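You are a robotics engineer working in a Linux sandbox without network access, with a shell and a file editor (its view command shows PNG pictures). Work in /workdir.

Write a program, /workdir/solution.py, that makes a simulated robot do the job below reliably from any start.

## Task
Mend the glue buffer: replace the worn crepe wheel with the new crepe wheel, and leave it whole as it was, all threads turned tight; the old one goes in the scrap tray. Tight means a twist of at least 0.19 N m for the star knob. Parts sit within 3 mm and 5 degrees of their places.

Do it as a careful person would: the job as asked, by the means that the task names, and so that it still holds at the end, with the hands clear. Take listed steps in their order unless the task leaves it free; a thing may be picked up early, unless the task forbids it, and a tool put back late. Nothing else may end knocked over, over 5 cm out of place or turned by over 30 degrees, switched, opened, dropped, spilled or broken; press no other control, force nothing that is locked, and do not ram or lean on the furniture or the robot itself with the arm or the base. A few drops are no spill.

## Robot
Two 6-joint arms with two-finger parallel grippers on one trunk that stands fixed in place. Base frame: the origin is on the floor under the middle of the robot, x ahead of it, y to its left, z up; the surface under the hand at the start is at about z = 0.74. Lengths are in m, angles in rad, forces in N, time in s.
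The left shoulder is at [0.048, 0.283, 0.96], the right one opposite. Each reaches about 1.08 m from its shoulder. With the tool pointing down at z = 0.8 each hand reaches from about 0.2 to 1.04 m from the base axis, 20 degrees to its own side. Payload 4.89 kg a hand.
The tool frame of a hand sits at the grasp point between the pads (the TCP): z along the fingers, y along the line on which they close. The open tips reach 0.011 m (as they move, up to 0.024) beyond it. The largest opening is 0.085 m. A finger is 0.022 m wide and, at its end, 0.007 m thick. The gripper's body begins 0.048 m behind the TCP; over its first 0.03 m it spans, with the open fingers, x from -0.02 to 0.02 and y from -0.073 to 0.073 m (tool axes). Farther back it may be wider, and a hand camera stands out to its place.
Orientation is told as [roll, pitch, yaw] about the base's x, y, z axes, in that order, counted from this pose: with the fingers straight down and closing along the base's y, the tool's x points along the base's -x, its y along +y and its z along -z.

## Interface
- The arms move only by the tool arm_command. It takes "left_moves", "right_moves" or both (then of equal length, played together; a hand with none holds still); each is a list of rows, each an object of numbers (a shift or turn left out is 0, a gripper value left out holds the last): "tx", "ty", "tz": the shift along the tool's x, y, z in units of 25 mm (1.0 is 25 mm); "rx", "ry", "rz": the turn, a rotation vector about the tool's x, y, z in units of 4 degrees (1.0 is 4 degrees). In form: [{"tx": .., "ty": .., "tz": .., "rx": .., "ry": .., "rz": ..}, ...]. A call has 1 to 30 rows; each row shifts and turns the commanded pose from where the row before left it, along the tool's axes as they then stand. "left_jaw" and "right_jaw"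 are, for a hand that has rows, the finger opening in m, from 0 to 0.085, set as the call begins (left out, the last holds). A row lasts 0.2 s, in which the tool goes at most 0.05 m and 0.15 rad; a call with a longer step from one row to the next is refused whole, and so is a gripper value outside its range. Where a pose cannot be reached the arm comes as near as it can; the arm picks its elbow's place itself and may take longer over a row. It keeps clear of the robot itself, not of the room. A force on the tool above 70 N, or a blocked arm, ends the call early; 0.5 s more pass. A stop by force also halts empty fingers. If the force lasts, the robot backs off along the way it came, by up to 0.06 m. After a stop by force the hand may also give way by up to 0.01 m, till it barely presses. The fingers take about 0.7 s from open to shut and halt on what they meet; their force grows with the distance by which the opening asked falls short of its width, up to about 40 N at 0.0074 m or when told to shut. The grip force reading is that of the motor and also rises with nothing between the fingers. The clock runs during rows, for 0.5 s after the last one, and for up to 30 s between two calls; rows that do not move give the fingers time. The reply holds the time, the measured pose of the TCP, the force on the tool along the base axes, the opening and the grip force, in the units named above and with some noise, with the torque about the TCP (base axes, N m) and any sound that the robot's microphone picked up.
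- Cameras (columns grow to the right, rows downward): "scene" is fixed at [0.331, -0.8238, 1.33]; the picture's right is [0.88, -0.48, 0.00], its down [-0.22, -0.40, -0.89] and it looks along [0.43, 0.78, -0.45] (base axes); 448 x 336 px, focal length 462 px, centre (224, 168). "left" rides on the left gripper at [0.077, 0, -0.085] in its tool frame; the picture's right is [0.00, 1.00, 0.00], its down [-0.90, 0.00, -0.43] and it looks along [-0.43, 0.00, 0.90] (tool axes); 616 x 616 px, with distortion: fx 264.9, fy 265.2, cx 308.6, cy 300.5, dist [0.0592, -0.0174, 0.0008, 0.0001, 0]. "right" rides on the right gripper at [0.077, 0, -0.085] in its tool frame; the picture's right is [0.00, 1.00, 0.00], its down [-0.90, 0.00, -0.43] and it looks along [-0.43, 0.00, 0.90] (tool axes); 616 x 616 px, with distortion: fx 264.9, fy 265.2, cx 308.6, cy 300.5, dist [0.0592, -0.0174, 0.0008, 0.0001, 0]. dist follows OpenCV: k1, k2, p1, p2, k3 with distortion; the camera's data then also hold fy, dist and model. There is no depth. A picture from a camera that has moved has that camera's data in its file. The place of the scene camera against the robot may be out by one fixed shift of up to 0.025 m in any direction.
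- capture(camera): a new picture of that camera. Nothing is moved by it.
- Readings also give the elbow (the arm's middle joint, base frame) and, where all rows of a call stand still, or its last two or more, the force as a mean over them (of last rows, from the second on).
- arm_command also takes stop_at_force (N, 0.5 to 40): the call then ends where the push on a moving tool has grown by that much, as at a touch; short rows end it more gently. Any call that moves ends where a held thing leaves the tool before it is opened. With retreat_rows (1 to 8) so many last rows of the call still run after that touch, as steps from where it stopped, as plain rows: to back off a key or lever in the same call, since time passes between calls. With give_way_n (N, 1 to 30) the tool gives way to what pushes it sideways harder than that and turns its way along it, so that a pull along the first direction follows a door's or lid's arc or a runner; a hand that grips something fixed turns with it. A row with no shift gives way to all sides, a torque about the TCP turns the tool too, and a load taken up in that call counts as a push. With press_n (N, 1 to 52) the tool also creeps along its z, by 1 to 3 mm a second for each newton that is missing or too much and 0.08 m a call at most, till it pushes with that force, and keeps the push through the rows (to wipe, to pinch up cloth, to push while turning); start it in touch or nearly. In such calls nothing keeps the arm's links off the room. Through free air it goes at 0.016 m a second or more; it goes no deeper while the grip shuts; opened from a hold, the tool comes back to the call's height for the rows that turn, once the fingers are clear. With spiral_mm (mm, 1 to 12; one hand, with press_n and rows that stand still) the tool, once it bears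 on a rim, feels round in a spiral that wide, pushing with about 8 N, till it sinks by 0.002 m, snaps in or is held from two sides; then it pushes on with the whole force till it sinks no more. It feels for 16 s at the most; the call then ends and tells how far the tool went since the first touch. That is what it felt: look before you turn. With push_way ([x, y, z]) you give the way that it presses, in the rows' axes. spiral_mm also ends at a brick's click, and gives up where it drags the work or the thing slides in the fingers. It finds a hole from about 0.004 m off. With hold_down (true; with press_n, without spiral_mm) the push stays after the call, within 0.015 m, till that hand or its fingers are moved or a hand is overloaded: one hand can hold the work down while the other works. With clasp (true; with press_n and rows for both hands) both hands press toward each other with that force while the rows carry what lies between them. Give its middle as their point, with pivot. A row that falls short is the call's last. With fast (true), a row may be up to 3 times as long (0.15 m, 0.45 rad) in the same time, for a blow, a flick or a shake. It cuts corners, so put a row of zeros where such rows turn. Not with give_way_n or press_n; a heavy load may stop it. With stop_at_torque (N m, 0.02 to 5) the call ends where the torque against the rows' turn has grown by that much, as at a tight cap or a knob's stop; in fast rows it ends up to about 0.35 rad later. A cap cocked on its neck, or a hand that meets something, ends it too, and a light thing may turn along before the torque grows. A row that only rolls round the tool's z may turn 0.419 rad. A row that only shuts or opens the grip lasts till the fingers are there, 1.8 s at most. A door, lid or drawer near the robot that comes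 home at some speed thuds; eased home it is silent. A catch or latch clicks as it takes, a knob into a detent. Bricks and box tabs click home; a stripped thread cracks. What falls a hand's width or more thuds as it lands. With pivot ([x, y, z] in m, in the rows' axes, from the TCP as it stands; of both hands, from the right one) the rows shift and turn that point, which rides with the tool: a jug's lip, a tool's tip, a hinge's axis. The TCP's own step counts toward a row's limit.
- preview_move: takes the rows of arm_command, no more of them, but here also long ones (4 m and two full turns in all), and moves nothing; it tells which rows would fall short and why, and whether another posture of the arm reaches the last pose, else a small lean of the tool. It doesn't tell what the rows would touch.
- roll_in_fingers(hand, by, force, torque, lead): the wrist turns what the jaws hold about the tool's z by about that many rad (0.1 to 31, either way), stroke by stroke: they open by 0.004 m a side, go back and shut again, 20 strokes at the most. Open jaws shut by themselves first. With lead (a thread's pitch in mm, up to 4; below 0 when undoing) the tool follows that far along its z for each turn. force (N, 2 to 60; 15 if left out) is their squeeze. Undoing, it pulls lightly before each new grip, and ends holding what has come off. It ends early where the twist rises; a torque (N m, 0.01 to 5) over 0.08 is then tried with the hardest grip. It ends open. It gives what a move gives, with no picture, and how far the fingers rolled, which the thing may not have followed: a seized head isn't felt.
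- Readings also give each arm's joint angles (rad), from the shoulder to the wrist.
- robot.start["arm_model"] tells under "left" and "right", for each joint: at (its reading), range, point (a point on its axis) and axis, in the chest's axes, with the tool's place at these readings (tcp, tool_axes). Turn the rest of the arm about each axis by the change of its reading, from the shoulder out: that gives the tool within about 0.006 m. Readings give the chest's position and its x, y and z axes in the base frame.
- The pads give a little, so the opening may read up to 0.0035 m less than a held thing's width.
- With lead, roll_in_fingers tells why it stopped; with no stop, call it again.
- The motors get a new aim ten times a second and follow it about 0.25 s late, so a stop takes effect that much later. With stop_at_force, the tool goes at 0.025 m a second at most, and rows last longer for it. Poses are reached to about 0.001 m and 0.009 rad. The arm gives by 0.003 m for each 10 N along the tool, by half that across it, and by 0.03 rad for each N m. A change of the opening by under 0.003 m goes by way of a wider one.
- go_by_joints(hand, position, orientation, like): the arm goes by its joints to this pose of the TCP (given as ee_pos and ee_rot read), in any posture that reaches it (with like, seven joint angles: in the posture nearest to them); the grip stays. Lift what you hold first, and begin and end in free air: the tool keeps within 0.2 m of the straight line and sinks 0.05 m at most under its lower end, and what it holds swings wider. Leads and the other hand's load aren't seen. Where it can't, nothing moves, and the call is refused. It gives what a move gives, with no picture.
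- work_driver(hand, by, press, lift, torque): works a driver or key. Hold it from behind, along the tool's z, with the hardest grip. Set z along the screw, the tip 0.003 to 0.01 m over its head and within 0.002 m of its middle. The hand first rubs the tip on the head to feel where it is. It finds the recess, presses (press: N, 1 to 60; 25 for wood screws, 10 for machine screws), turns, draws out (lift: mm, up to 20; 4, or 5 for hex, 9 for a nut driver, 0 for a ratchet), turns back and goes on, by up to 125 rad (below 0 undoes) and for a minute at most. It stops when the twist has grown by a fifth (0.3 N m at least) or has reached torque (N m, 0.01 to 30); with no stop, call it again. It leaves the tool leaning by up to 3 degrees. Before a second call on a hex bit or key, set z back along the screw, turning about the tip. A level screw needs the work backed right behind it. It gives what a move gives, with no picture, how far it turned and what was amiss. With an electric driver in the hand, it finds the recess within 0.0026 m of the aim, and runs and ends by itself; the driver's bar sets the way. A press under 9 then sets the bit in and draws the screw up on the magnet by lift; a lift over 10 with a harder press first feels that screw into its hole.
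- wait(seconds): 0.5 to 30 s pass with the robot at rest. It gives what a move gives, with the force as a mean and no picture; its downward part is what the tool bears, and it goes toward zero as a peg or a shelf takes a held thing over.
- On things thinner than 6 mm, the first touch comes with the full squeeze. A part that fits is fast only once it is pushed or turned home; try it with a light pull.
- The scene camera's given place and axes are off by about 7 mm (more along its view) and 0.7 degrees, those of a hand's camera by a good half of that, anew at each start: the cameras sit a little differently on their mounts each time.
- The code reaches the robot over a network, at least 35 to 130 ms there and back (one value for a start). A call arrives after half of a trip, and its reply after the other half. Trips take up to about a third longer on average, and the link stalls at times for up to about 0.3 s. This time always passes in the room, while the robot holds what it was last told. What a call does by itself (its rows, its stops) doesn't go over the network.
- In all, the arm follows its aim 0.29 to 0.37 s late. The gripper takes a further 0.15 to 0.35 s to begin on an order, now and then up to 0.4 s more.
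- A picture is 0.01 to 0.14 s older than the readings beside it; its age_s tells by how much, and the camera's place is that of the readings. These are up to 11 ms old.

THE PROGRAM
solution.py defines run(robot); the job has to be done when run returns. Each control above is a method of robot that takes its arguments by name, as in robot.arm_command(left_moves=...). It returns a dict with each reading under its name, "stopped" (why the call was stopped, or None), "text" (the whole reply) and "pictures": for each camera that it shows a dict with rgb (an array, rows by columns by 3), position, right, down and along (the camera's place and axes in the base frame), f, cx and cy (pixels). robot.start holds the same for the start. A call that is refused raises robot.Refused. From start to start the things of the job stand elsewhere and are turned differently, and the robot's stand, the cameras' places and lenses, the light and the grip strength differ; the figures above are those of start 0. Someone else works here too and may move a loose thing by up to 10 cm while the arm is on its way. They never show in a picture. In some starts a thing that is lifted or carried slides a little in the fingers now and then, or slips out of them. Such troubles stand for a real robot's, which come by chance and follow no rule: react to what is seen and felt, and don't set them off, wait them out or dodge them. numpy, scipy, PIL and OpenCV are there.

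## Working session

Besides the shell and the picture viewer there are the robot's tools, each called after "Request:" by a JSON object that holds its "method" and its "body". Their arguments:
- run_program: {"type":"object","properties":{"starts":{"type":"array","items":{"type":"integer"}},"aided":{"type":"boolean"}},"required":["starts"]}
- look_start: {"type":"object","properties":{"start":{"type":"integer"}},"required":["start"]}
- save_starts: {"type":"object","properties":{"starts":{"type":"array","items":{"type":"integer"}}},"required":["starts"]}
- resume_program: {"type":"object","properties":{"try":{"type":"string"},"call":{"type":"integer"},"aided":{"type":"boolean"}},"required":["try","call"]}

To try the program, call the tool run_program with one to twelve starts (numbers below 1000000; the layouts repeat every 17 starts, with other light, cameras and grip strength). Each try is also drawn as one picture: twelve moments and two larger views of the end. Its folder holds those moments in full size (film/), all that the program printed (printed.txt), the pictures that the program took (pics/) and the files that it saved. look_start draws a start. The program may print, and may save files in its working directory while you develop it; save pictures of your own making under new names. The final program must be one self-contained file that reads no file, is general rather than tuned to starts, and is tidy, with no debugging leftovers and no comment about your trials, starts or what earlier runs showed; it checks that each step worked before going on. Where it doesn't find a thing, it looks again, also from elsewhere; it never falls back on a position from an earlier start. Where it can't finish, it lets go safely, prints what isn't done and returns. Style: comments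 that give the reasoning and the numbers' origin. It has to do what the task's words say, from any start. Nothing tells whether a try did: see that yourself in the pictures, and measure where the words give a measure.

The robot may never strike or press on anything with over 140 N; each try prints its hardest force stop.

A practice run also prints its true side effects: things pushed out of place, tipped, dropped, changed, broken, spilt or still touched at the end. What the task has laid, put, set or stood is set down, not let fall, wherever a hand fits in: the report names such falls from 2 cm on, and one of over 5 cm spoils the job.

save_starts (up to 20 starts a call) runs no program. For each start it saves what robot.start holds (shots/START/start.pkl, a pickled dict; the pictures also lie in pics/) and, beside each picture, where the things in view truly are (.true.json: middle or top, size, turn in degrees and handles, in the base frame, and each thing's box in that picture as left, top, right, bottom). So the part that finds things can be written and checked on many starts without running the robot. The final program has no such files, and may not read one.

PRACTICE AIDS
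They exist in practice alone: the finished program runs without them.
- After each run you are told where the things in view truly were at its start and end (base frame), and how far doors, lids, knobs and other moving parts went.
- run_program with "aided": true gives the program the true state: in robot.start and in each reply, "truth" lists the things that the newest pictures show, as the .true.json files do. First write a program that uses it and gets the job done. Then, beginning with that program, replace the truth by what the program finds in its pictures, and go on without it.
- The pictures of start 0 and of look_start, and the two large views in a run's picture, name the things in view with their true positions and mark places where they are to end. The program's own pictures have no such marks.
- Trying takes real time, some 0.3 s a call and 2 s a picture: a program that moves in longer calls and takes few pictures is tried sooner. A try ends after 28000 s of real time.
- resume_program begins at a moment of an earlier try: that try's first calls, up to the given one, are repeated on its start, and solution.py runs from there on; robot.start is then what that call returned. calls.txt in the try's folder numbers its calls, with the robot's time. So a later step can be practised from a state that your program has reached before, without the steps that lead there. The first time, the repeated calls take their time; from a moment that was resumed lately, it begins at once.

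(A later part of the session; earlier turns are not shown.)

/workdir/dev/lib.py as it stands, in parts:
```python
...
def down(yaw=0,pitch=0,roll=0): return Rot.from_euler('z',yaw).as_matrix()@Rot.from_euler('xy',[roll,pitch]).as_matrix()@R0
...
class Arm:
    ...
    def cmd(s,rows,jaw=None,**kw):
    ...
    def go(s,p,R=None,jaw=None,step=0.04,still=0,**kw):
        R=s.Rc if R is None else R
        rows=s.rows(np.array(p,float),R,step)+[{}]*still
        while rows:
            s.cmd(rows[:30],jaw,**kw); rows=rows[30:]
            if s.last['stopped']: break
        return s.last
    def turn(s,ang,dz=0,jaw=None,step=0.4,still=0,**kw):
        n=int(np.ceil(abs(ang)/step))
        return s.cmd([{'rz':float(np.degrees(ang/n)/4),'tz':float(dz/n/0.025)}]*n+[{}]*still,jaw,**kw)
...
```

```bash
cd /workdir && grep -v candidate runs/011_start4/log.txt | cut -c1-270 | sed -n '72,130p'; echo; grep -v candidate runs/011_start0/log.txt | cut -c1-250 | sed -n '68,82p'; grep -v '^  #' runs/011_start6/log.txt | grep -v candidate | cut -c1-330
```

```text
  #70 t142.8 r n14  [0.852 -0.100 0.931] e [ 0.2 -2.2 -0.4] [0.000 0.009 2.850] F [  6.4 -11.4   0.2] T 0.040 w 35.000  
  #71 t144.1 r n3  [0.852 -0.100 0.934] e [-0.2 -0.8 -1.7] [0.001 0.009 2.850] F [  8.64 -11.34  -2.57] T 0.060 w 35.000  
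  #72 t144.9 r n1  [0.852 -0.100 0.933] e [-0.  -0.4  2.7] [0.001 0.009 2.850] F [  5.3 -11.4   4.1] T 0.040 w 35.000  
  #73 t146.2 r n3 {'stop_at_force': 15} [0.849 -0.095 0.942] e [-2.7  5.2 -3. ] [-0.010 -0.005 2.852] F [ 0.4 -0.3 -0.3] T 0.010 w 35.000  
  #74 t147.0 r n1  [0.849 -0.095 0.961] e [-1.2  2.3 -1.6] [-0.009 -0.005 2.852] F [ 0.3 -1.1 -0.5] T -0.020 w 35.000  
  #75 t151.5 r n19  [0.639 -0.158 0.963] e [-0.9  1.8  0.7] [0.009 0.014 0.208] F [-0.1  0.  -0.2] T 0.010 w 35.000  
  #76 t153.6 r n7  [0.640 -0.160 0.816] e [-0.3  0.  -0.2] [0.009 0.012 0.210] F [ 0.12 -0.21 -0.64] T -0.050 w 35.000  
  #77 capture | new [0.807, -0.305, 0.76] y-174.0 t0 | steel [0.85, -0.1, 0.886] y-90.0 t0 | star [0.642, -0.159, 0.797] y-10.0 t1 | worn [0.85, -0.1, 0.86] y-90.0 t0 | scrap [0.849, 0.214, 0.744] y-106.0 t | felt [0.88, -0.47, 0.76] y-80.0 t0 | scrap [0.849, 0.214, 0.7
in hand star knob [-2.6261  0.5008 -0.1536] [ -0.3804   0.8557 -21.1112] [0.874]
  #78 t154.7 r n2  [0.638 -0.160 0.783] e [0.3 1.  0.1] [-0.002 -0.005 0.209] F [-0.4  0.   0.5] T -0.020 w 35.000  
  #79 t157.2 r n11 {'stop_at_force': 3} [0.637 -0.160 0.771] e [-0.2  0.6  8. ] [-0.002 -0.005 0.209] F [ 0.8 -0.3  0.4] T 0.030 w 35.000 stopped in row 9 (right hand): the force on the tool changed by as much as was asked; the commanded pose now lies on the row's line,
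set down star knob True [-0.3134  0.6936 -0.0252]
  #80 t158.7 r n1 {'right_jaw': 0.051000000000000004} [0.637 -0.160 0.771] e [0. 0. 0.] [-0.002 -0.005 0.209] F [-0.15 -0.17 -0.4 ] T 0.040 w 51.500  
  #81 t159.7 r n2  [0.636 -0.160 0.810] e [-0.6 -0.4 -0.9] [-0.002 -0.005 0.209] F [-0.3 -0.4 -0.5] T -0.010 w 51.500  
  #82 t161.4 r n5  [0.637 -0.160 0.956] e [-0.2  0.3  0.4] [-0.002 -0.007 0.209] F [ 0.6  0.8 -0.2] T 0.000 w 51.500  
  #83 t163.4 r n7 {'right_jaw': 0.085} [0.640 -0.099 1.070] e [-1.6  0.2 -0.1] [0.002 -0.002 0.005] F [-0.2   0.6   0.51] T -0.010 w 85.300  
  #84 capture | new [0.807, -0.305, 0.76] y-174.0 t0 | steel [0.85, -0.1, 0.886] y-90.0 t0 | star [0.64, -0.159, 0.752] y-10.0 t0 | worn [0.85, -0.1, 0.86] y-90.0 t0 | scrap [0.849, 0.214, 0.744] y-106.0 t
free spot [ 0.6535 -0.0394  0.7401] 0.090
  #85 t166.6 r n12 {'right_jaw': 0.085} [0.889 -0.090 0.951] e [-0.9  0.3  0.5] [-0.002 -0.005 0.227] F [-0.41  0.04  0.65] T -0.010 w 85.300  
  #86 capture | new [0.807, -0.305, 0.76] y-174.0 t0 | steel [0.85, -0.1, 0.886] y-90.0 t0 | star [0.64, -0.159, 0.752] y-10.0 t0 | worn [0.85, -0.1, 0.86] y-90.0 t0 | scrap [0.849, 0.214, 0.744] y-106.0 t | leaflet [1.115, -0.341, 0.873] y-92.0 t0 | scrap [0.849, 0.214
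on spindle flange [-0.0735 -0.0744  0.    ] 0.059 [1.000]
  #87 t168.4 r n2 {'right_jaw': 0.068} [0.851 -0.099 0.956] e [-0.2  0.9  0.5] [-0.002 -0.005 0.227] F [-0.1 -0.4 -0.5] T 0.030 w 68.200  
  #88 t169.8 r n4 {'right_jaw': 0.068} [0.852 -0.100 0.920] e [ 0.2 -0.2 -0.1] [-0.002 -0.005 0.227] F [ 0.    0.26 -0.41] T 0.000 w 68.200  
  #89 t171.5 r n5 {'stop_at_force': 8} [0.852 -0.100 0.903] e [ 0.3 -0.  -0.3] [-0.002 -0.005 0.227] F [-0.5  0.8  0.2] T 0.010 w 68.200  
  #90 t173.5 r n1 {'right_jaw': 0} [0.852 -0.100 0.904] e [ 0.4 -0.  -0. ] [-0.002 -0.003 0.227] F [ 0.14 -0.1   0.21] T -0.020 w 46.700  
  #91 t175.6 r n7 {'stop_at_force': 15} [0.852 -0.100 0.938] e [ 0.3 -0.3  0.8] [-0.002 -0.003 0.227] F [ 0.1 -0.3 -1.4] T -0.010 w 46.700  
  #92 t176.5 r n1  [0.852 -0.100 0.954] e [ 0.3 -0.1 -0.4] [-0.002 -0.003 0.227] F [-0.3 -0.9 -1.7] T 0.000 w 46.700  
  #93 t178.6 r n7  [0.653 -0.040 0.955] e [-0.7 -0.8  0.7] [0.000 0.000 0.385] F [ 0.3  0.  -1.3] T 0.010 w 46.700  
  #94 t180.7 r n7  [0.655 -0.040 0.809] e [ 0.7 -0.7  0. ] [-0.002 0.002 0.384] F [ 0.44  0.19 -2.18] T -0.020 w 46.700  
  #95 capture | new [0.807, -0.305, 0.76] y-174.0 t0 | steel [0.653, -0.041, 0.791] y-81.0 t0 | star [0.64, -0.159, 0.752] y-10.0 t0 | worn [0.85, -0.1, 0.86] y-90.0 t0 | scrap [0.849, 0.214, 0.744] y-106.0 t | scrap [0.849, 0.214, 0.757] y-106.0 t0
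in hand flange [-0.2102 -0.0725  0.6042] [ 0.0793 -0.0466 -0.0245] [0.902]
  #96 t181.8 r n2  [0.653 -0.040 0.776] e [-0.2 -0.3 -0.1] [-0.002 0.002 0.386] F [-0.5 -0.4 -1.7] T -0.010 w 46.700  
  #97 t184.1 r n10 {'stop_at_force': 3} [0.653 -0.039 0.764] e [-0.3  0.5  8.1] [-0.002 0.002 0.384] F [ 0.5 -0.5 -1.6] T -0.020 w 46.700 stopped in row 9 (right hand): the force on the tool changed by as much as was asked; the commanded pose now lies on the row's line,
set down flange True [-0.3868  0.4291  0.0985]
  #98 t185.4 r n1 {'right_jaw': 0.0627} [0.653 -0.039 0.764] e [0.1 0.1 0. ] [-0.002 0.002 0.384] F [-0.12 -0.07 -0.36] T -0.010 w 63.100  
  #99 t186.4 r n2  [0.653 -0.039 0.804] e [-0.6  0.  -0.1] [-0.002 0.000 0.384] F [0.  0.3 0.2] T 0.030 w 63.100  
  #100 t188.3 r n6  [0.653 -0.040 0.955] e [-0.2 -1.5 -0.2] [-0.002 0.000 0.384] F [0.  0.6 0.4] T -0.020 w 63.100  
  #101 t190.6 r n8 {'right_jaw': 0.085} [0.641 0.059 1.070] e [-0.9 -1.1 -0.4] [0.004 -0.002 -0.002] F [-0.08  0.23  0.25] T -0.020 w 85.000  
  #102 capture | new [0.807, -0.305, 0.76] y-174.0 t0 | steel [0.652, -0.039, 0.746] y-81.0 t0 | star [0.64, -0.159, 0.752] y-10.0 t0 | worn [0.85, -0.1, 0.86] y-90.0 t0 | scrap [0.849, 0.214, 0.744] y-106.0 t | scrap [0.849, 0.214, 0.757] y-106.0 t0
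free spot [0.6335 0.0806 0.7401] 0.090
  #103 t193.9 r n13 {'right_jaw': 0.085} [0.890 -0.090 0.951] e [0.1 0.4 0.5] [0.005 -0.002 0.225] F [-0.32 -0.81  0.8 ] T 0.010 w 85.000  
  #104 capture | new [0.807, -0.305, 0.76] y-174.0 t0 | steel [0.652, -0.039, 0.746] y-81.0 t0 | star [0.64, -0.159, 0.752] y-10.0 t0 | worn [0.85, -0.1, 0.86] y-90.0 t0 | scrap [0.849, 0.214, 0.744] y-106.0 t | leaflet [1.115, -0.341, 0.873] y-92.0 t0 | scrap [0.849, 0
on spindle worn wheel [-0.2671 -0.1259  0.    ] 1.196 [0.947]
  #105 t195.2 r n2 {'right_jaw': 0.057999999999999996} [0.852 -0.099 0.954] e [ 0.9  0.3 -1.4] [0.000 -0.004 0.225] F [-0.1  0.3  0. ] T -0.010 w 57.700  
  #106 t196.7 r n4 {'right_jaw': 0.057999999999999996} [0.852 -0.098 0.908] e [ 0.4  1.3 -0. ] [0.000 -0.004 0.227] F [ 0.39  0.03 -0.35] T 0.000 w 57.700  
  #107 t198.3 r n5 {'stop_at_force': 8} [0.851 -0.100 0.892] e [-0.5 -0.4  0.4] [0.000 -0.004 0.227] F [-0.3  0.   0. ] T -0.030 w 57.700  
  #108 t200.4 r n1 {'right_jaw': 0} [0.851 -0.100 0.891] e [-0.3 -0.1 -0.3] [0.000 -0.004 0.227] F [ 0.13 -0.07  0.23] T -0.040 w 37.200  
  #109 t204.1 r n15 {'stop_at_force': 15} [0.852 -0.100 0.964] e [ 1.  -0.6 -0.8] [0.000 -0.004 0.227] F [ 0.3  0.  -1. ] T 0.000 w 37.200  
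  #110 t204.9 r n1  [0.850 -0.100 0.982] e [-0.9  0.2 -0.4] [0.000 -0.004 0.227] F [ 0.6  0.2 -1.6] T 0.000 w 37.200  
  #111 t207.6 r n10  [0.632 0.080 0.983] e [-0.8  0.1  0.9] [0.000 0.002 0.547] F [ 0.9  0.2 -2.9] T 0.010 w 37.200  
  #112 t210.1 r n7  [0.633 0.080 0.836] e [-0.  -0.4 -0.3] [0.000 0.002 0.547] F [-0.05 -0.11 -0.78] T 0.010 w 0.100 stopped in row 7 (right hand): the held thing left the tool; the commanded pose is now the measured one {'heard': 'thud', 'stopped in row 7 (right hand)'
Traceback (most recent call last):
  File "solution.py", line 1029, in run
    try: _run(_Robot(robot))
         ~~~~^^^^^^^^^^^^^^^
  File "solution.py", line 990, in run
    WheelChange(robot).work()
    ~~~~~~~~~~~~~~~~~~~~~~~^^
  File "solution.py", line 981, in work

  #66 t137.2 r n1 {'right_jaw': 0.0512} [0.703 -0.051 0.930] e [0. 0. 0.] [0.002 0.014 2.962] F [0.24 0.16 0.1 ] T 0.010 w 51.200  
  #67 t140.8 r n14  [0.695 -0.048 0.930] e [-8.   3.1 -0.1] [-0.011 -0.010 -2.278] F [ 0.2  0.1 -0.7] T -0.010 w 51.200  
  #68 t141.7 r n1  [0.693 -0.048 0.930] e [-5.5  2.   0.6] [-0.014 -0.011 -2.278] F [ 7.3 -2.  -0.3] T 0.060 w 52.000  
  #69 t143.8 r n1 {'right_jaw': 0} [0.698 -0.052 0.932] e [ 2.4 -3.3  2.2] [0.003 -0.004 -2.281] F [ 18.5  -10.25   0.68] T -0.120 w 37.500  
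  #70 t147.3 r n14  [0.701 -0.050 0.933] e [ 2.8  1.8 -0.1] [0.000 0.014 2.955] F [29.7 -5.8 -1.3] T 0.000 w 35.000  
  #71 t148.6 r n3  [0.699 -0.050 0.935] e [-0.5  1.3 -2.1] [0.000 0.007 2.958] F [24.87 -4.54 -4.  ] T -0.020 w 35.000  
  #72 t149.6 r n1  [0.699 -0.050 0.935] e [-0.4  0.9  2.8] [0.000 0.008 2.958] F [20.2 -6.   4.6] T 0.010 w 35.000  
  #73 t150.9 r n3 {'stop_at_force': 15} [0.691 -0.047 0.941] e [-8.1  2.9 -5.3] [0.000 -0.026 2.961] F [ 0.6 -1.  -0.5] T 0.020 w 35.000  
  #74 t151.8 r n1  [0.692 -0.048 0.961] e [-2.5  0.7 -2.3] [0.000 -0.024 2.962] F [ 0.2 -0.6  0. ] T 0.010 w 35.000  
  #75 t156.4 r n19  [0.487 -0.107 0.965] e [-3.   2.3  1.2] [0.010 0.015 0.377] F [-0.8  0.1  0.3] T 0.030 w 35.000  
  #76 t158.5 r n7  [0.489 -0.111 0.821] e [-0.9 -1.8  3.3] [0.009 0.007 0.377] F [ 0.32  0.08 -1.02] T 0.050 w 35.000  
  #77 capture | new [0.657, -0.291, 0.76] y-157.0 t0 | steel [0.7, -0.05, 0.886] y-90.0 t0 | star [0.49, -0.11, 0.8] y-1.0 t5 | worn [0.7, -0.05, 0.86] y-90.0 t0 | scrap [0.73, 0.222, 0.744] y-53.0 t | felt [0.73, -0.42, 0.76] y-80.0 t0 | scrap [0.73
in hand star knob [ 0.4129  0.2381 -1.9638] [ 1.2177  3.0084 -9.7822] [0.306]
Traceback (most recent call last):
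  File "solution.py", line 1029, in run
calibrated right [-0.5504 -1.4021  2.7371  4.0435  5.7568  1.2422] [ 0.7485 -0.0005  0.8397] [0.860 0.845 0.872 0.784 0.775 0.762 0.866]
free spot [0.5585 0.0495 0.7397] 0.090
in hand star knob [2.5642 0.2621 0.2123] [ 0.5321 -1.0485 17.9078] [0.870]
set down star knob True [ 0.6376 -1.0029 -0.4441]
free spot [0.4385 0.0555 0.7397] 0.091
on spindle flange [-0.1967 -0.0865  0.    ] 0.868 [1.000]
in hand flange [-0.255   0.7761  0.569 ] [ 0.0963 -0.0325 -0.0114] [0.878]
set down flange True [-0.7307 -0.5925 -0.5695]
free spot [0.5365 0.1675 0.7397] 0.090
on spindle worn wheel [-0.2527 -0.0771  0.    ] 0.822 [0.958]
in hand worn wheel [-0.3288  0.6509  0.0857] [ 0.0337 -0.4109  0.709 ] [0.974]
set down worn wheel True [0.8509 0.0735 0.1158]
shaft [-0.1058 -0.905   0.    ] 2.505 [0.871 0.492]
    locate new wheel [[[ 0.5018 -0.081   0.7397] [0.995]]]
in hand new wheel [-0.6583  0.8101  0.1172] [ 0.018  -0.5099  0.4054] [0.940]
lowered new wheel 34.384
spiral new wheel 0.219 -0.595]
right_elbow: [0.3591, -0.2928, 1.2333]
right joints allow a turn about the tool's z of: [3.665, -2.443]
the right tool went since the first touch: [0.0015, 0.0007, 0.0003]
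chest position: [-0.0005, -0.0002, 0.9598]
chest axes: [[1.0, 0.0, 0.0007], [0.0, 1.0, 0.0001], [-0.0007, -0.0001, 1.0]]
seated new wheel [ 0.      0.     -0.7516] [0.932]
    locate flange []
    locate flange [[[0.3647 0.0635 0.7397] [0.998]] [[0.3477 0.0535 0.7397] [0.246]] [[0.3482 0.074  0.7397] [0.116]]]
    locate flange [[[0.3648 0.0634 0.7397] [0.998]] [[0.3395 0.0752 0.7397] [0.171]] [[0.3398 0.0465 0.7397] [0.197]]]
in hand flange [0.1559 0.1849 0.5423] [-0.0627 -0.2344 -0.0171] [0.968]
lowered flange -0.140
seated flange [0.     0.     0.7774] [0.817]
    locate star knob [[[0.5592 0.0477 0.7397] [0.899]] [[0.5386 0.0374 0.7397] [0.172]] [[0.5802 0.0446 0.7397] [0.192]]]
in hand star knob [-1.8536  0.6529 -0.5617] [0.3105 1.1502 0.4144] [0.989]
lowered star knob 6.612
spiral star knob 0.205  went since the first touch: [0.0021, 0.0002, -0.0064]
chest position: [-0.0001, 0.0001, 0.9601]
chest axes: [[1.0, 0.0001, 0.0001], [-0.0001, 1.0, 0.0], [-0.0001, 0.0, 1.0]]
stopped in row 5 (right hand): it sank and bears again, or is held from two sides; the commanded pose is now the measured one
knob 2 [ 0.      0.     -0.0099] [0.786]
calibrated left [ 3.2821 -0.6103  2.4797 -2.4565  0.5715  1.6704] [0.5379 0.1678 0.7401] [0.931 0.914 0.860 0.989 0.927 0.994 0.918]
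    tray [0.6496 0.3226] [0.1362 0.1447]
    locate worn wheel [[[0.538  0.1678 0.7397] [0.964]]]
    tray [0.6516 0.3235] [0.1354 0.1453]
in hand worn wheel [ 0.6341 -0.2422 -0.7057] [-0.0341 -0.391  -1.2102] [0.974]
set down worn wheel True [-1.1322  0.3514  1.0174]
    locate worn wheel [[[0.6509 0.3236 0.7437] [0.948]]]
```

```bash
cd /workdir && cat runs/011_start*/log.txt | grep -o 'stopped in row [0-9]* ([a-z]* hand): [^{]*' | sed 's/row [0-9]*//' | sort | uniq -c; grep -n 'pick\|in hand star' runs/011_start6/log.txt | head; grep -v candidate runs/011_start6/log.txt | sed 's/| scrap[^|]*//g; s/| leaflet[^|]*//; s/| felt[^|]*//; s/stopped in row \([0-9]*\) ([a-z]* hand): \(.\{30\}\).*/STOP \1 \2/' | cut -c1-230 | awk '/^shaft/{p=1} p' | head -150
```

```text
      1 stopped in  (left hand): the force on the tool changed by as much as was asked; the commanded pose now lies on the row's line, as far along as the tool got 
      1 stopped in  (right hand): it sank and bears again, or is held from two sides; the commanded pose is now the measured one
      1 stopped in  (right hand): it sank and bears again, or is held from two sides; the commanded pose is now the measured one 
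      8 stopped in  (right hand): the force on the tool changed by as much as was asked; the commanded pose now lies on the row's line, as far along as the tool got 
      1 stopped in  (right hand): the force on the tool passed its limit at 96 N (the readings are from after the stop); the commanded pose is now the measured one 
      1 stopped in  (right hand): the held thing left the tool; the commanded pose is now the measured one 
      1 stopped in  (right hand): the torque grew by the amount asked; the commanded pose is now the measured one 
88:in hand star knob [2.5642 0.2621 0.2123] [ 0.5321 -1.0485 17.9078] [0.870]
240:in hand star knob [-1.8536  0.6529 -0.5617] [0.3105 1.1502 0.4144] [0.989]
shaft [-0.1058 -0.905   0.    ] 2.505 [0.871 0.492]
  #125 t229.3 r n1  [0.748 0.001 0.954] e [-0.4  0.7 -1.2] [0.000 -0.002 0.382] F [-0.4  0.7  0.2] T -0.030 w 85.100  
  #126 t232.0 r n10 {'right_jaw': 0.085} [0.642 -0.119 1.130] e [1.7 0.5 0.5] [-0.005 -0.101 0.000] F [-0.56 -0.54  0.61] T 0.000 w 85.100  
  #127 capture | new [0.504, -0.08, 0.76] y-32.0 t0 | steel [0.439, 0.055, 0.746] y-73.0 t0 | star [0.561, 0.048, 0.752] y23.0 t0 | worn [0.539, 0.168, 0.76] y-71.0 t0 
  #128 t235.2 r n8 {'right_jaw': 0.085} [0.499 -0.081 0.954] e [-2.2  1.  -0.6] [-0.005 0.002 0.410] F [-0.2 -0.4  0.3] T 0.000 w 85.100  
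  #129 t237.4 r n7 {'right_jaw': 0.085} [0.502 -0.080 0.819] e [ 0.5  1.4 -0.8] [-0.003 0.002 0.408] F [ 0.42 -0.19 -0.42] T 0.000 w 85.100  
  #130 capture | new [0.504, -0.08, 0.76] y-32.0 t0 | steel [0.439, 0.055, 0.746] y-73.0 t0 | star [0.561, 0.048, 0.752] y23.0 t0 | worn [0.539, 0.168, 0.76] y-71.0 t0 
    locate new wheel [[[ 0.5018 -0.081   0.7397] [0.995]]]
  #131 t239.0 r n3 {'right_jaw': 0.057999999999999996} [0.502 -0.081 0.807] e [ 0.5  0.1 -0.2] [0.004 -0.002 0.409] F [ 0.21  0.02 -0.17] T -0.030 w 58.200  
  #132 t240.7 r n5 {'stop_at_force': 8} [0.503 -0.081 0.791] e [ 0.8 -0.3 -0. ] [0.004 -0.002 0.409] F [-0.2 -0.2 -0.1] T -0.010 w 58.200  
  #133 t242.6 r n1 {'right_jaw': 0} [0.502 -0.081 0.791] e [ 0.2 -0.1  0.1] [0.004 -0.002 0.409] F [-0.28 -0.42  0.03] T -0.030 w 37.400  
  #134 t243.5 r n1  [0.502 -0.083 0.810] e [-0.2 -1.5 -0.5] [0.004 0.000 0.409] F [-0.4 -0.3 -0.2] T 0.020 w 37.400  
  #135 t245.4 r n6  [0.499 -0.081 0.983] e [-2.7  1.3  1.4] [0.004 0.000 0.409] F [ 0.9  0.1 -1.7] T -0.010 w 37.400  
  #136 t247.9 r n9  [0.752 -0.000 0.982] e [ 3.1  0.3 -0.2] [0.002 0.005 0.974] F [ 0.4 -0.2 -0.5] T -0.020 w 37.400  
  #137 t249.2 r n3  [0.749 -0.002 0.972] e [-0.3 -1.1 -0.1] [0.002 0.005 0.972] F [ 0.02 -0.12 -1.63] T 0.020 w 37.400  
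  #138 capture | new [0.749, 0.0, 0.941] y0.0 t0 | steel [0.439, 0.055, 0.746] y-73.0 t0 | star [0.561, 0.048, 0.752] y23.0 t0 | worn [0.539, 0.168, 0.76] y-71.0 t0 
in hand new wheel [-0.6583  0.8101  0.1172] [ 0.018  -0.5099  0.4054] [0.940]
  #139 t250.3 r n1  [0.750 -0.001 0.965] e [ 0.6 -0.2 -0.2] [0.002 0.005 0.981] F [-0.1  0.  -1.1] T -0.030 w 37.400  
  #140 t253.2 r n11 {'stop_at_force': 5} [0.748 -0.001 0.935] e [-1.3  0.2  0.9] [0.002 0.005 0.981] F [ 0.2  0.2 -1.1] T 0.000 w 37.400  
  #141 t254.1 r n1 {'stop_at_force': 5} [0.748 -0.001 0.932] e [-1.6  0.3 -0.3] [0.002 0.005 0.981] F [-0.8  0.3 -0.5] T -0.030 w 37.400  
  #142 t255.7 r n15 {'stop_at_force': 5} [0.749 -0.001 0.925] e [-0.5 -0.3 37.4] [0.002 0.003 0.981] F [ 1.5  1.6 -1.9] T -0.020 w 37.400 STOP 5 the force on the tool changed 
lowered new wheel 34.384
  #143 t278.0 r n5 {'press_n': 10, 'spiral_mm': 3} [0.750 -0.001 0.891] e [  1.6   0.4 -34.2] [0.021 0.023 0.972] F [0.23 0.54 4.6 ] T -0.050 w 37.400  {'the right tool went since the first touch': [0.0015, 0.0007, 0.0003]}
spiral new wheel 0.219 -0.595]
right_elbow: [0.3591, -0.2928, 1.2333]
right joints allow a turn about the tool's z of: [3.665, -2.443]
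the right tool went since the first touch: [0.0015, 0.0007, 0.0003]
chest position: [-0.0005, -0.0002, 0.9598]
chest axes: [[1.0, 0.0, 0.0007], [0.0, 1.0, 0.0001], [-0.0007, -0.0001, 1.0]]
  #144 t280.1 r n1 {'right_jaw': 0.0534} [0.750 -0.001 0.891] e [-0.2  0.1  0. ] [0.021 0.023 0.972] F [-0.04 -0.04 -0.03] T 0.010 w 53.700  
  #145 t282.3 r n7 {'right_jaw': 0.085} [0.753 0.001 0.947] e [ 4.1  1.9 -2.8] [0.008 -0.007 0.382] F [-0.06 -0.21  0.05] T -0.040 w 85.100  
  #146 capture | new [0.75, 0.0, 0.86] y0.0 t0 | steel [0.439, 0.055, 0.746] y-73.0 t0 | star [0.561, 0.048, 0.752] y23.0 t0 | worn [0.539, 0.168, 0.76] y-71.0 t0 
seated new wheel [ 0.      0.     -0.7516] [0.932]
  #147 t283.4 r n1  [0.752 0.000 0.953] e [ 1.6 -0.6 -1.3] [0.008 -0.007 0.382] F [ 0.3 -0.2 -0.1] T 0.000 w 85.100  
  #148 t286.7 r n13 {'right_jaw': 0.085} [0.440 0.054 0.969] e [ 2.6 -0.7 -0.3] [0.002 -0.005 0.680] F [-0.53  0.07  0.36] T 0.020 w 85.100  
  #149 capture | new [0.75, 0.0, 0.86] y0.0 t0 | steel [0.439, 0.055, 0.746] y-73.0 t0 | star [0.561, 0.048, 0.752] y23.0 t0 | worn [0.539, 0.168, 0.76] y-71.0 t0 
  #150 t290.2 r n8 {'right_jaw': 0.085} [0.437 0.054 0.793] e [-0.4 -0.7  1.4] [0.002 -0.005 0.680] F [ 0.14 -0.03 -0.48] T 0.000 w 85.100  
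  #151 capture | new [0.75, 0.0, 0.86] y0.0 t0 | steel [0.366, 0.064, 0.746] y-81.0 t0 | star [0.561, 0.048, 0.752] y23.0 t0 | worn [0.539, 0.168, 0.76] y-71.0 t0 
    locate flange []
    locate flange [[[0.3647 0.0635 0.7397] [0.998]] [[0.3477 0.0535 0.7397] [0.246]] [[0.3482 0.074  0.7397] [0.116]]]
  #152 t293.3 r n6  [0.435 0.053 0.953] e [-2.5 -1.6 -1.7] [0.002 -0.005 0.680] F [-1.   0.3 -0.6] T 0.010 w 85.100  
  #153 t294.6 r n3 {'right_jaw': 0.085} [0.367 0.063 0.953] e [ 2.8 -0.1 -1.8] [-0.005 -0.002 0.773] F [ 0.6 -0.1 -0.3] T -0.030 w 85.100  
  #154 t296.9 r n8 {'right_jaw': 0.085} [0.364 0.065 0.793] e [-0.9  1.4  1. ] [0.002 0.000 0.773] F [ 0.43  0.36 -0.51] T 0.000 w 85.100  
  #155 capture | new [0.75, 0.0, 0.86] y0.0 t0 | steel [0.366, 0.064, 0.746] y-81.0 t0 | star [0.561, 0.048, 0.752] y23.0 t0 | worn [0.539, 0.168, 0.76] y-71.0 t0 
    locate flange [[[0.3648 0.0634 0.7397] [0.998]] [[0.3395 0.0752 0.7397] [0.171]] [[0.3398 0.0465 0.7397] [0.197]]]
  #156 t298.6 r n3 {'right_jaw': 0.068} [0.365 0.064 0.779] e [ 0.3  0.9 -0.7] [0.002 0.000 0.773] F [ 0.27  0.37 -0.24] T -0.050 w 68.700  
  #157 t300.4 r n5 {'stop_at_force': 8} [0.365 0.064 0.763] e [ 0.4  0.9 -0.3] [0.002 0.000 0.773] F [ 0.   0.1 -1. ] T 0.030 w 68.700  
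  #158 t302.3 r n1 {'right_jaw': 0} [0.365 0.064 0.763] e [ 0.3  0.5 -0.4] [0.002 0.000 0.773] F [-0.16 -0.23  0.21] T 0.020 w 47.100  
  #159 t303.2 r n1  [0.364 0.065 0.783] e [-0.9  1.1  0.4] [0.002 0.000 0.773] F [-0.2 -0.1 -2. ] T 0.010 w 47.100  
  #160 t305.1 r n6  [0.364 0.064 0.953] e [-0.4 -1.  -0.9] [0.002 0.000 0.773] F [-0.4 -0.2 -0.5] T 0.050 w 47.100  
  #161 t308.6 r n14  [0.749 0.001 0.956] e [-0.4  1.   2.3] [0.000 0.004 0.384] F [-0.2 -0.1 -1.2] T -0.030 w 47.100  
  #162 t309.9 r n3  [0.749 -0.002 0.944] e [-0.3 -1.2  0.1] [0.000 0.004 0.384] F [ 0.18  0.02 -1.66] T 0.030 w 47.100  
  #163 capture | new [0.75, 0.0, 0.86] y0.0 t0 | steel [0.749, -0.001, 0.927] y-103.0 t0 | star [0.561, 0.048, 0.752] y23.0 t0 | worn [0.539, 0.168, 0.76] y-71.0 t0 
in hand flange [0.1559 0.1849 0.5423] [-0.0627 -0.2344 -0.0171] [0.968]
  #164 t311.0 r n1  [0.750 -0.001 0.938] e [ 0.3 -1.1  1. ] [0.000 0.002 0.384] F [-0.2  0.  -1.8] T 0.000 w 47.100  
  #165 t312.3 r n2 {'stop_at_force': 5} [0.750 -0.000 0.934] e [0.3 0.1 0.2] [0.000 0.004 0.384] F [-0.1 -1.1 -2.2] T -0.010 w 47.100  
  #166 t313.2 r n1 {'stop_at_force': 5} [0.750 -0.000 0.932] e [ 0.3  0.  -0.6] [0.000 0.004 0.384] F [ 0.3  0.5 -1.4] T 0.000 w 47.100  
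  #167 t316.4 r n11 {'stop_at_force': 5} [0.750 0.000 0.903] e [0.8 0.4 2.9] [0.000 0.002 0.384] F [0.1 1.  0. ] T -0.030 w 47.100 STOP 11 the force on the tool changed 
lowered flange -0.140
  #168 t317.7 r n1 {'right_jaw': 0.0631} [0.750 0.000 0.903] e [0. 0. 0.] [0.000 0.002 0.384] F [0.1  0.09 0.12] T -0.020 w 63.800  
  #169 t319.2 r n4 {'right_jaw': 0.085} [0.748 0.000 0.949] e [-0.8  0.8 -1. ] [0.000 0.002 0.374] F [-0.28  0.26  0.35] T 0.030 w 85.200  
  #170 capture | new [0.75, 0.0, 0.86] y0.0 t0 | steel [0.751, 0.0, 0.886] y-103.0 t0 | star [0.561, 0.048, 0.752] y23.0 t0 | worn [0.539, 0.168, 0.76] y-71.0 t0 
seated flange [0.     0.     0.7774] [0.817]
  #171 t320.3 r n1  [0.748 0.000 0.955] e [-0.4  0.4  0.3] [0.000 0.000 0.374] F [ 0.2  0.6 -0.7] T 0.000 w 85.200  
  #172 t322.8 r n9 {'right_jaw': 0.085} [0.560 0.047 0.969] e [ 0.7 -1.1 -0.3] [0.002 0.000 0.552] F [-0.4   0.39 -0.08] T -0.030 w 85.200  
  #173 capture | new [0.75, 0.0, 0.86] y0.0 t0 | steel [0.751, 0.0, 0.886] y-103.0 t0 | star [0.561, 0.048, 0.752] y23.0 t0 | worn [0.539, 0.168, 0.76] y-71.0 t0 
  #174 t325.9 r n8 {'right_jaw': 0.085} [0.558 0.047 0.806] e [ 0.2 -0.6  2.8] [0.002 0.004 0.560] F [ 0.14  0.15 -0.59] T -0.010 w 85.200  
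  #175 capture | new [0.75, 0.0, 0.86] y0.0 t0 | steel [0.751, 0.0, 0.886] y-103.0 t0 | star [0.561, 0.048, 0.752] y23.0 t0 | worn [0.539, 0.168, 0.76] y-71.0 t0 
    locate star knob [[[0.5592 0.0477 0.7397] [0.899]] [[0.5386 0.0374 0.7397] [0.172]] [[0.5802 0.0446 0.7397] [0.192]]]
  #176 t327.5 r n3 {'right_jaw': 0.056999999999999995} [0.559 0.048 0.792] e [0.2 0.6 0.1] [0.002 0.004 0.560] F [ 0.09  0.06 -0.46] T 0.020 w 57.300  
  #177 t329.4 r n6 {'stop_at_force': 8} [0.558 0.048 0.768] e [-1.1  0.4 -1.6] [0.002 0.004 0.560] F [ 0.2 -0.6 -0.5] T -0.020 w 57.300  
  #178 t331.3 r n1 {'right_jaw': 0} [0.559 0.048 0.769] e [ 0.1  0.2 -0.6] [0.000 -0.002 0.560] F [ 0.39 -0.23  1.7 ] T 0.030 w 37.300  
  #179 t332.2 r n1  [0.558 0.048 0.788] e [-0.6  0.1 -0.4] [0.000 0.000 0.560] F [-0.2 -0.3 -0.5] T 0.000 w 37.300  
  #180 t334.1 r n6  [0.557 0.050 0.958] e [-1.5  1.8 -2.1] [0.000 0.000 0.560] F [ 0.  -0.1 -0.6] T -0.010 w 37.300  
  #181 t338.5 r n18  [0.750 -0.002 0.958] e [ 1.2 -1.3 -1.6] [0.002 0.003 2.998] F [ 0.2 -0.5 -1.4] T 0.020 w 37.300  
  #182 t339.8 r n3  [0.749 -0.001 0.950] e [-0.1 -0.1 -0.1] [0.004 -0.003 2.999] F [ 0.08 -0.07 -0.91] T 0.020 w 37.300  
  #183 capture | new [0.75, 0.0, 0.86] y0.0 t0 | steel [0.751, 0.0, 0.886] y-103.0 t0 | star [0.747, 0.0, 0.933] y162.0 t1 | worn [0.539, 0.168, 0.76] y-71.0 t0 
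in hand star knob [-1.8536  0.6529 -0.5617] [0.3105 1.1502 0.4144] [0.989]
  #184 t341.1 r n1  [0.751 0.001 0.942] e [-0.1  0.7  0.3] [0.007 -0.021 2.998] F [-0.4  0.4 -0.5] T 0.000 w 37.300  
  #185 t342.2 r n2 {'stop_at_force': 5} [0.751 -0.000 0.940] e [ 0.2 -0.2  1. ] [0.007 -0.021 2.998] F [ 0.8  0.6 -0.4] T 0.070 w 37.300  
  #186 t343.1 r n1 {'stop_at_force': 5} [0.751 -0.000 0.938] e [ 0.1 -0.1  1. ] [0.007 -0.021 2.998] F [-0.5  0.1 -0.8] T 0.010 w 37.300  
  #187 t344.7 r n5 {'stop_at_force': 5} [0.750 -0.001 0.935] e [-0.9 -0.4  9.6] [0.007 -0.021 2.998] F [-0.1 -1.   0.2] T -0.010 w 37.300 STOP 5 the force on the tool changed 
lowered star knob 6.612
  #188 t349.2 r n5 {'press_n': 10, 'spiral_mm': 3} [0.752 -0.000 0.928] e [ 1.9  0.4 -6.4] [0.007 -0.018 2.999] F [-0.05  0.09  6.83] T 0.020 w 37.300 STOP 5 it sank and bears again, or is
spiral star knob 0.205  went since the first touch: [0.0021, 0.0002, -0.0064]
chest position: [-0.0001, 0.0001, 0.9601]
chest axes: [[1.0, 0.0001, 0.0001], [-0.0001, 1.0, 0.0], [-0.0001, 0.0, 1.0]]
STOP 5 it sank and bears again, or is
  #189 t354.2 r n21 {'stop_at_torque': 0.12} [0.751 0.001 0.927] e [-1.   1.3  0.4] [-0.014 -0.003 -2.246] F [ 1.6  3.7 -1.9] T 0.040 w 37.300  
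  #190 t355.7 r n3  [0.751 0.001 0.927] e [-0.5  0.6 -3.8] [-0.016 -0.005 -2.246] F [ 2.2   5.77 -7.81] T 0.010 w 37.300  
  #191 t356.6 r n1  [0.751 0.001 0.927] e [-0.3  0.4  1.6] [-0.016 -0.005 -2.246] F [ 0.5  2.4 -1.6] T 0.040 w 37.300  
  #192 t357.9 r n1 {'right_jaw': 0.0533} [0.751 0.000 0.927] e [ 0.2 -1.  -0.1] [-0.010 -0.012 -2.238] F [-0.09  0.97 -0.27] T 0.020 w 54.000  
  #193 t361.4 r n14  [0.752 -0.001 0.926] e [ 1.3 -1.7 -0.8] [0.007 -0.017 3.011] F [ 0.6  0.7 -0.4] T -0.010 w 54.000  
  #194 t362.5 r n1  [0.750 -0.002 0.929] e [ 1.4 -1.8  0.1] [0.007 0.002 3.009] F [-0.5  0.3  0.4] T -0.020 w 54.000  
  #195 t364.4 r n1 {'right_jaw': 0} [0.750 -0.000 0.929] e [0.9 1.3 0.2] [0.004 -0.002 3.011] F [2.77 4.08 0.61] T -0.020 w 38.000  
  #196 t369.3 r n21 {'stop_at_torque': 0.12} [0.750 0.000 0.928] e [ 0.   0.2 -0.1] [0.005 -0.002 -2.236] F [ 3.9  6.6 -0.2] T 0.060 w 38.000  
  #197 t371.0 r n1 {'right_jaw': 0.054} [0.750 0.000 0.928] e [ 0.   0.2 -0. ] [0.005 -0.002 -2.238] F [ 0.1   0.27 -0.14] T -0.020 w 53.900  
  #198 t374.5 r n14  [0.750 -0.002 0.928] e [-0.4 -1.8 -0. ] [0.005 -0.004 3.000] F [ 0.1 -0.5 -0.2] T -0.010 w 53.900  
  #199 t375.6 r n1  [0.749 -0.003 0.927] e [ 0.4 -2.6 -0.7] [0.005 -0.003 2.997] F [-0.6  0.1 -0.3] T 0.000 w 53.900  
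  #200 t377.5 r n1 {'right_jaw': 0} [0.748 0.000 0.928] e [-1.1  1.7  0.6] [-0.002 -0.002 2.998] F [1.29 6.25 0.17] T 0.000 w 36.000  
  #201 t382.4 r n21 {'stop_at_torque': 0.12} [0.749 -0.002 0.927] e [ 1.3 -1.7 -0.1] [0.000 -0.007 -2.239] F [ 5.2  4.6 -0.3] T 0.030 w 35.400  
  #202 t384.1 r n1 {'right_jaw': 0.0514} [0.749 -0.001 0.927] e [ 0.6 -0.7 -0. ] [0.000 -0.007 -2.239] F [ 0.24  0.02 -0.14] T -0.010 w 51.300  
  #203 t387.6 r n14  [0.748 -0.002 0.927] e [ 0.2 -1.7  0.2] [0.007 -0.002 3.000] F [ 0.6 -0.4 -0.3] T -0.010 w 51.300  
  #204 t388.6 r n1  [0.748 -0.003 0.927] e [-0.2 -2.   0.4] [0.007 -0.002 2.996] F [ 0.8 -0.3 -0.4] T 0.030 w 51.300  
  #205 t390.5 r n1 {'right_jaw': 0} [0.749 0.000 0.928] e [0.7 0.7 1.4] [0.000 0.004 2.999] F [2.91 4.31 0.01] T -0.020 w 37.800  
  #206 t395.4 r n21 {'stop_at_torque': 0.12} [0.750 -0.000 0.927] e [ 0.4 -0.6 -0.3] [0.000 0.002 -2.237] F [ 3.8  5.7 -0.7] T 0.060 w 37.800  
  #207 t397.1 r n1 {'right_jaw': 0.0538} [0.750 -0.000 0.927] e [ 0.2 -0.2 -0.1] [0.000 0.000 -2.237] F [0.08 0.22 0.08] T 0.010 w 54.600  
  #208 t400.7 r n14  [0.748 -0.003 0.928] e [-1.1 -2.5  0.8] [0.007 0.002 2.999] F [-0.9  0.5  0.3] T 0.000 w 54.600  
  #209 t401.6 r n1  [0.747 -0.003 0.926] e [-1.2 -2.   0.4] [0.005 0.002 2.995] F [ 0.  -0.6  0.7] T -0.010 w 54.600  
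  #210 t403.8 r n1 {'right_jaw': 0} [0.747 0.000 0.927] e [-0.9  1.5  1.3] [-0.002 0.000 2.999] F [0.9  5.31 0.08] T -0.040 w 37.800  
  #211 t409.9 r n21 {'stop_at_torque': 0.12} [0.751 0.001 0.926] e [ 3.6  0.8 -0.2] [0.002 0.004 -2.239] F [13.4 11.  -0.1] T 0.020 w 35.100  
  #212 t411.6 r n1 {'right_jaw': 0.0511} [0.751 0.001 0.926] e [1.8 0.6 0. ] [0.000 0.004 -2.239] F [-0.09 -0.01 -0.26] T -0.030 w 51.200  
  #213 t415.1 r n14  [0.749 -0.004 0.926] e [-0.4 -4.3  0.5] [0.003 -0.001 2.997] F [ 0.6 -0.1 -0.2] T 0.010 w 51.200  
  #214 t416.0 r n1  [0.748 -0.004 0.926] e [-1.  -3.9  1.8] [0.003 -0.002 2.993] F [0.5 0.1 0.5] T -0.020 w 51.200  
  #215 t417.9 r n1 {'right_jaw': 0} [0.748 0.000 0.927] e [-0.2  2.   1.4] [-0.010 0.000 2.998] F [ 3.95 10.31  0.4 ] T 0.060 w 37.500  
  #216 t422.8 r n21 {'stop_at_torque': 0.12} [0.751 0.001 0.926] e [2.9 1.3 0.5] [0.005 0.012 -2.239] F [15.  15.   1.7] T 0.020 w 35.200  
  #217 t424.6 r n1 {'right_jaw': 0.0512} [0.751 0.001 0.926] e [1.4 0.6 0.3] [0.005 0.012 -2.239] F [ 0.29  0.22 -0.27] T -0.040 w 51.200  
  #218 t428.1 r n14  [0.747 -0.004 0.925] e [-2.5 -5.  -0.8] [0.003 -0.004 3.000] F [-0.4  0.5  0.2] T 0.030 w 51.200  
  #219 t429.0 r n1  [0.746 -0.005 0.923] e [-2.3 -4.3 -1. ] [0.012 -0.004 2.997] F [-0.2  0.   0.4] T 0.020 w 51.200  
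  #220 t430.3 r n1 {'right_jaw': 0} [0.747 0.001 0.924] e [-1.   2.6  0.7] [0.002 -0.002 3.002] F [3.72 9.01 0.52] T 0.040 w 37.500  
  #221 t436.0 r n21 {'stop_at_torque': 0.12} [0.751 0.001 0.923] e [4.1 0.5 0. ] [0.000 0.004 -2.241] F [16.9 17.7  0.2] T 0.020 w 35.400  
  #222 t437.7 r n1 {'right_jaw': 0.0514} [0.751 0.001 0.923] e [2.  0.3 0. ] [0.000 0.004 -2.241] F [ 0.18  0.36 -0.3 ] T 0.030 w 51.400  
  #223 t441.2 r n14  [0.745 -0.005 0.922] e [-3.4 -5.7 -0.9] [0.016 -0.002 2.998] F [-0.4 -0.1  0.1] T 0.040 w 51.400  
  #224 t442.2 r n1  [0.746 -0.006 0.923] e [-2.8 -5.7  0.2] [0.014 -0.003 2.993] F [-0.2  1.2  0.1] T -0.010 w 51.600  
  #225 t444.1 r n1 {'right_jaw': 0} [0.745 0.000 0.925] e [-2.1  2.9  2.3] [-0.003 -0.003 2.996] F [ 2.18 14.54  1.78] T 0.110 w 37.400  
  #226 t445.7 r n21 {'stop_at_torque': 0.12} [0.747 0.003 0.925] e [1.8 3.  1. ] [-0.003 -0.007 2.241] F [ 2.1  3.4 -0.7] T -0.140 w 37.400 STOP 4 the torque grew by the amount 
  #227 t447.4 r n1 {'right_jaw': 0.0534} [0.747 0.003 0.925] e [0.  0.1 0. ] [-0.003 -0.007 2.241] F [0.15 0.03 0.01] T 0.030 w 53.700  
  #228 t448.5 r n2  [0.746 0.002 0.925] e [-1.2 -1.   0.4] [-0.007 -0.004 3.003] F [-0.2  0.6 -0.2] T -0.020 w 53.700  
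  #229 t449.4 r n1  [0.747 -0.002 0.922] e [-1.5 -1.1  0. ] [0.002 -0.002 3.000] F [0.1 0.4 0. ] T 0.040 w 53.700  
  #230 t451.5 r n1 {'right_jaw': 0} [0.747 0.000 0.923] e [-0.5  1.3  0.7] [-0.004 0.000 3.000] F [0.95 3.8  0.87] T -0.060 w 37.700  
  #231 t452.7 r n1  [0.747 0.000 0.923] e [-0.1  0.1  0. ] [-0.002 0.000 2.970] F [0.7 4.6 1.4] T 0.180 w 37.700  
  #232 t453.6 r n1  [0.747 0.000 0.923] e [0.  0.2 0. ] [-0.002 0.000 2.941] F [ 0.7  4.9 -0.3] T 0.210 w 37.700  
  #233 t454.5 r n1  [0.747 0.001 0.923] e [0.  0.3 0. ] [-0.002 0.001 2.904] F [2.  6.2 0.9] T 0.240 w 37.700  
  #234 t455.4 r n1  [0.747 0.001 0.923] e [0.  0.4 0. ] [-0.002 0.000 2.873] F [-2.3  4.9  0.4] T 0.230 w 37.700  
  #235 t456.3 r n1  [0.747 0.001 0.922] e [ 0.   0.5 -0.1] [0.000 0.000 2.835] F [3.1 5.9 1.4] T 0.310 w 37.700  
  #236 t457.2 r n1  [0.747 0.001 0.922] e [-0.1  0.6 -0.3] [0.000 0.000 2.798] F [1.2 5.  0.8] T 0.320 w 37.700  
  #237 t458.1 r n1  [0.747 0.001 0.922] e [ 0.   0.8 -0.3] [0.000 0.000 2.763] F [-2.2  4.9  0.1] T 0.390 w 37.700  
  #238 t459.0 r n1  [0.747 0.001 0.922] e [ 0.   0.8 -0.3] [0.000 0.000 2.763] F [-1.65  4.72 -0.08] T 0.270 w 37.700  
  #239 t459.9 r n1  [0.747 0.001 0.922] e [ 0.1  0.8 -0.3] [0.000 -0.004 2.729] F [0.  6.6 0. ] T 0.330 w 37.200  
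  #240 t460.8 r n1  [0.747 0.001 0.922] e [-0.4  0.9 -0.4] [-0.009 0.002 2.696] F [-0.6  7.3  1. ] T 0.290 w 37.200  
  #241 t461.7 r n1  [0.747 0.001 0.922] e [-0.3  1.  -0.4] [-0.009 0.000 2.660] F [-1.9  7.   2. ] T 0.260 w 37.100  
  #242 t462.7 r n1  [0.747 0.001 0.922] e [ 0.1  1.  -0.4] [-0.006 0.002 2.623] F [-1.   7.3  1.3] T 0.260 w 36.300  
  #243 t463.6 r n1  [0.748 0.001 0.922] e [ 0.4  0.9 -0.4] [-0.009 0.000 2.585] F [-1.3  6.9  1.3] T 0.110 w 36.000  
  #244 t464.4 r n1  [0.748 0.001 0.922] e [ 0.9  1.  -0.5] [-0.007 0.002 2.552] F [1.4 7.9 1. ] T 0.070 w 35.600  
  #245 t465.4 r n1  [0.748 0.001 0.922] e [ 0.9  1.2 -0.5] [-0.009 -0.001 2.522] F [0.7 8.3 1.4] T 0.360 w 35.200  
  #246 t466.9 r n1  [0.748 0.001 0.922] e [ 0.8  1.1 -0.5] [-0.011 0.000 2.520] F [0.58 6.77 1.21] T 0.240 w 35.200  
  #247 t467.8 r n1  [0.748 0.001 0.922] e [ 0.9  1.2 -0.5] [-0.011 -0.002 2.487] F [0.1 7.3 0.5] T 0.330 w 35.200  
  #248 t468.7 r n1  [0.748 0.002 0.922] e [ 1.   1.3 -0.5] [-0.009 -0.002 2.454] F [1.  6.4 0.1] T 0.360 w 35.200  
  #249 t469.6 r n1  [0.748 0.002 0.922] e [ 1.   1.3 -0.5] [-0.009 -0.004 2.452] F [0.4  6.97 0.67] T 0.310 w 35.200  
  #250 t470.5 r n1  [0.748 0.002 0.922] e [ 1.   1.3 -0.5] [-0.009 -0.002 2.421] F [4.6 7.9 0.1] T 0.360 w 35.200  
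```

```bash
cd /workdir && cat > dev/explore8.py <<'E'
def run(robot):
    A=Arm(robot,'right'); B=Arm(robot,'left'); B.go([0.40,0.42,1.12],down(0))
    L=[]
    def rec(tag): L.append((tag,A.pc.copy(),A.Rc.copy(),A.p,A.R,A.last['right_joint angles']))
    rec('start')
    P=np.array([0.65,-0.15,1.0])
    A.go(P,down(0),still=3); rec('go')
    for i in range(12): A.go(P+[0,0,0.005*((i+1)%2)],still=2); rec('small')
    for i in range(12): A.go(P-[0,0,0.003*(i+1)],still=2); rec('down')
    for i in range(10): A.go(P-[0,0,0.036+0.0007*(i+1)],still=2); rec('tiny')
    for i in range(10): A.go(P+np.array([-0.15,0.05,0.03])*((i+1)%2),still=2); rec('big')
    for i in range(8): A.turn(2.0*(-1)**i,still=2); rec('roll')
    for i in range(8): A.go(P+np.array([-0.15,0.05,0.03])*((i+1)%2),down(1.5*((i+1)%2)),still=2); rec('bigturn')
    for i in range(4): A.cmd([{}],jaw=0.05*(i%2)); rec('jaw')
    for i in range(6): A.go(P+[0,0,0.005*((i+1)%2)],still=2); rec('small')
    for i in range(6): A.go(P+[0,0,0.01*((i+1)%2)],step=0.003,stop_at_force=10); rec('feel')
    pickle.dump(L,open('L.pkl','wb'))
E
cat dev/lib.py dev/explore8.py > solution.py
```

```text
(no output)
```

Request:
{"method": "run_program", "body": {"starts": [0,6], "aided": true}}

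```text
start 0: the program ran to its end; ended at 141 s after 78 calls; force stops 0; side effects: none; picture: runs/012_start0/film.png
truly, at the start (base frame, m): new crepe wheel middle [0.657, -0.291, 0.76], turned -157.0 degrees; steel flange middle [0.7, -0.05, 0.886], turned -90.0 degrees; star knob middle [0.7, -0.05, 0.904], turned -90.0 degrees; worn crepe wheel middle [0.7, -0.05, 0.86], turned -90.0 degrees; scrap tray top [0.73, 0.222, 0.744], turned -53.0 degrees; scrap tray middle [0.73, 0.222, 0.757], turned -53.0 degrees
truly, at the end (base frame, m): new crepe wheel middle [0.657, -0.291, 0.76], turned -157.0 degrees; steel flange middle [0.7, -0.05, 0.886], turned -90.0 degrees; star knob middle [0.7, -0.05, 0.904], turned -90.0 degrees; worn crepe wheel middle [0.7, -0.05, 0.86], turned -90.0 degrees; scrap tray top [0.73, 0.222, 0.744], turned -53.0 degrees; leaflet middle [0.944, -0.297, 0.873], turned -93.0 degrees; felt wheel middle [0.73, -0.42, 0.76], turned -80.0 degrees

start 6: the program ran to its end; ended at 139 s after 78 calls; force stops 0; side effects: none; picture: runs/012_start6/film.png
truly, at the start (base frame, m): new crepe wheel middle [0.504, -0.08, 0.76], turned -32.0 degrees; steel flange middle [0.75, 0.0, 0.886], turned -90.0 degrees; star knob middle [0.75, 0.0, 0.904], turned -90.0 degrees; worn crepe wheel middle [0.75, 0.0, 0.86], turned -90.0 degrees; scrap tray top [0.652, 0.323, 0.744], turned -59.0 degrees
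truly, at the end (base frame, m): new crepe wheel middle [0.504, -0.08, 0.76], turned -32.0 degrees; steel flange middle [0.75, 0.0, 0.886], turned -90.0 degrees; star knob middle [0.75, 0.0, 0.904], turned -90.0 degrees; worn crepe wheel middle [0.75, 0.0, 0.86], turned -90.0 degrees; scrap tray top [0.652, 0.323, 0.744], turned -59.0 degrees; felt wheel middle [0.78, -0.37, 0.76], turned -80.0 degrees; leaflet middle [1.02, -0.144, 0.873], turned -80.0 degrees
```

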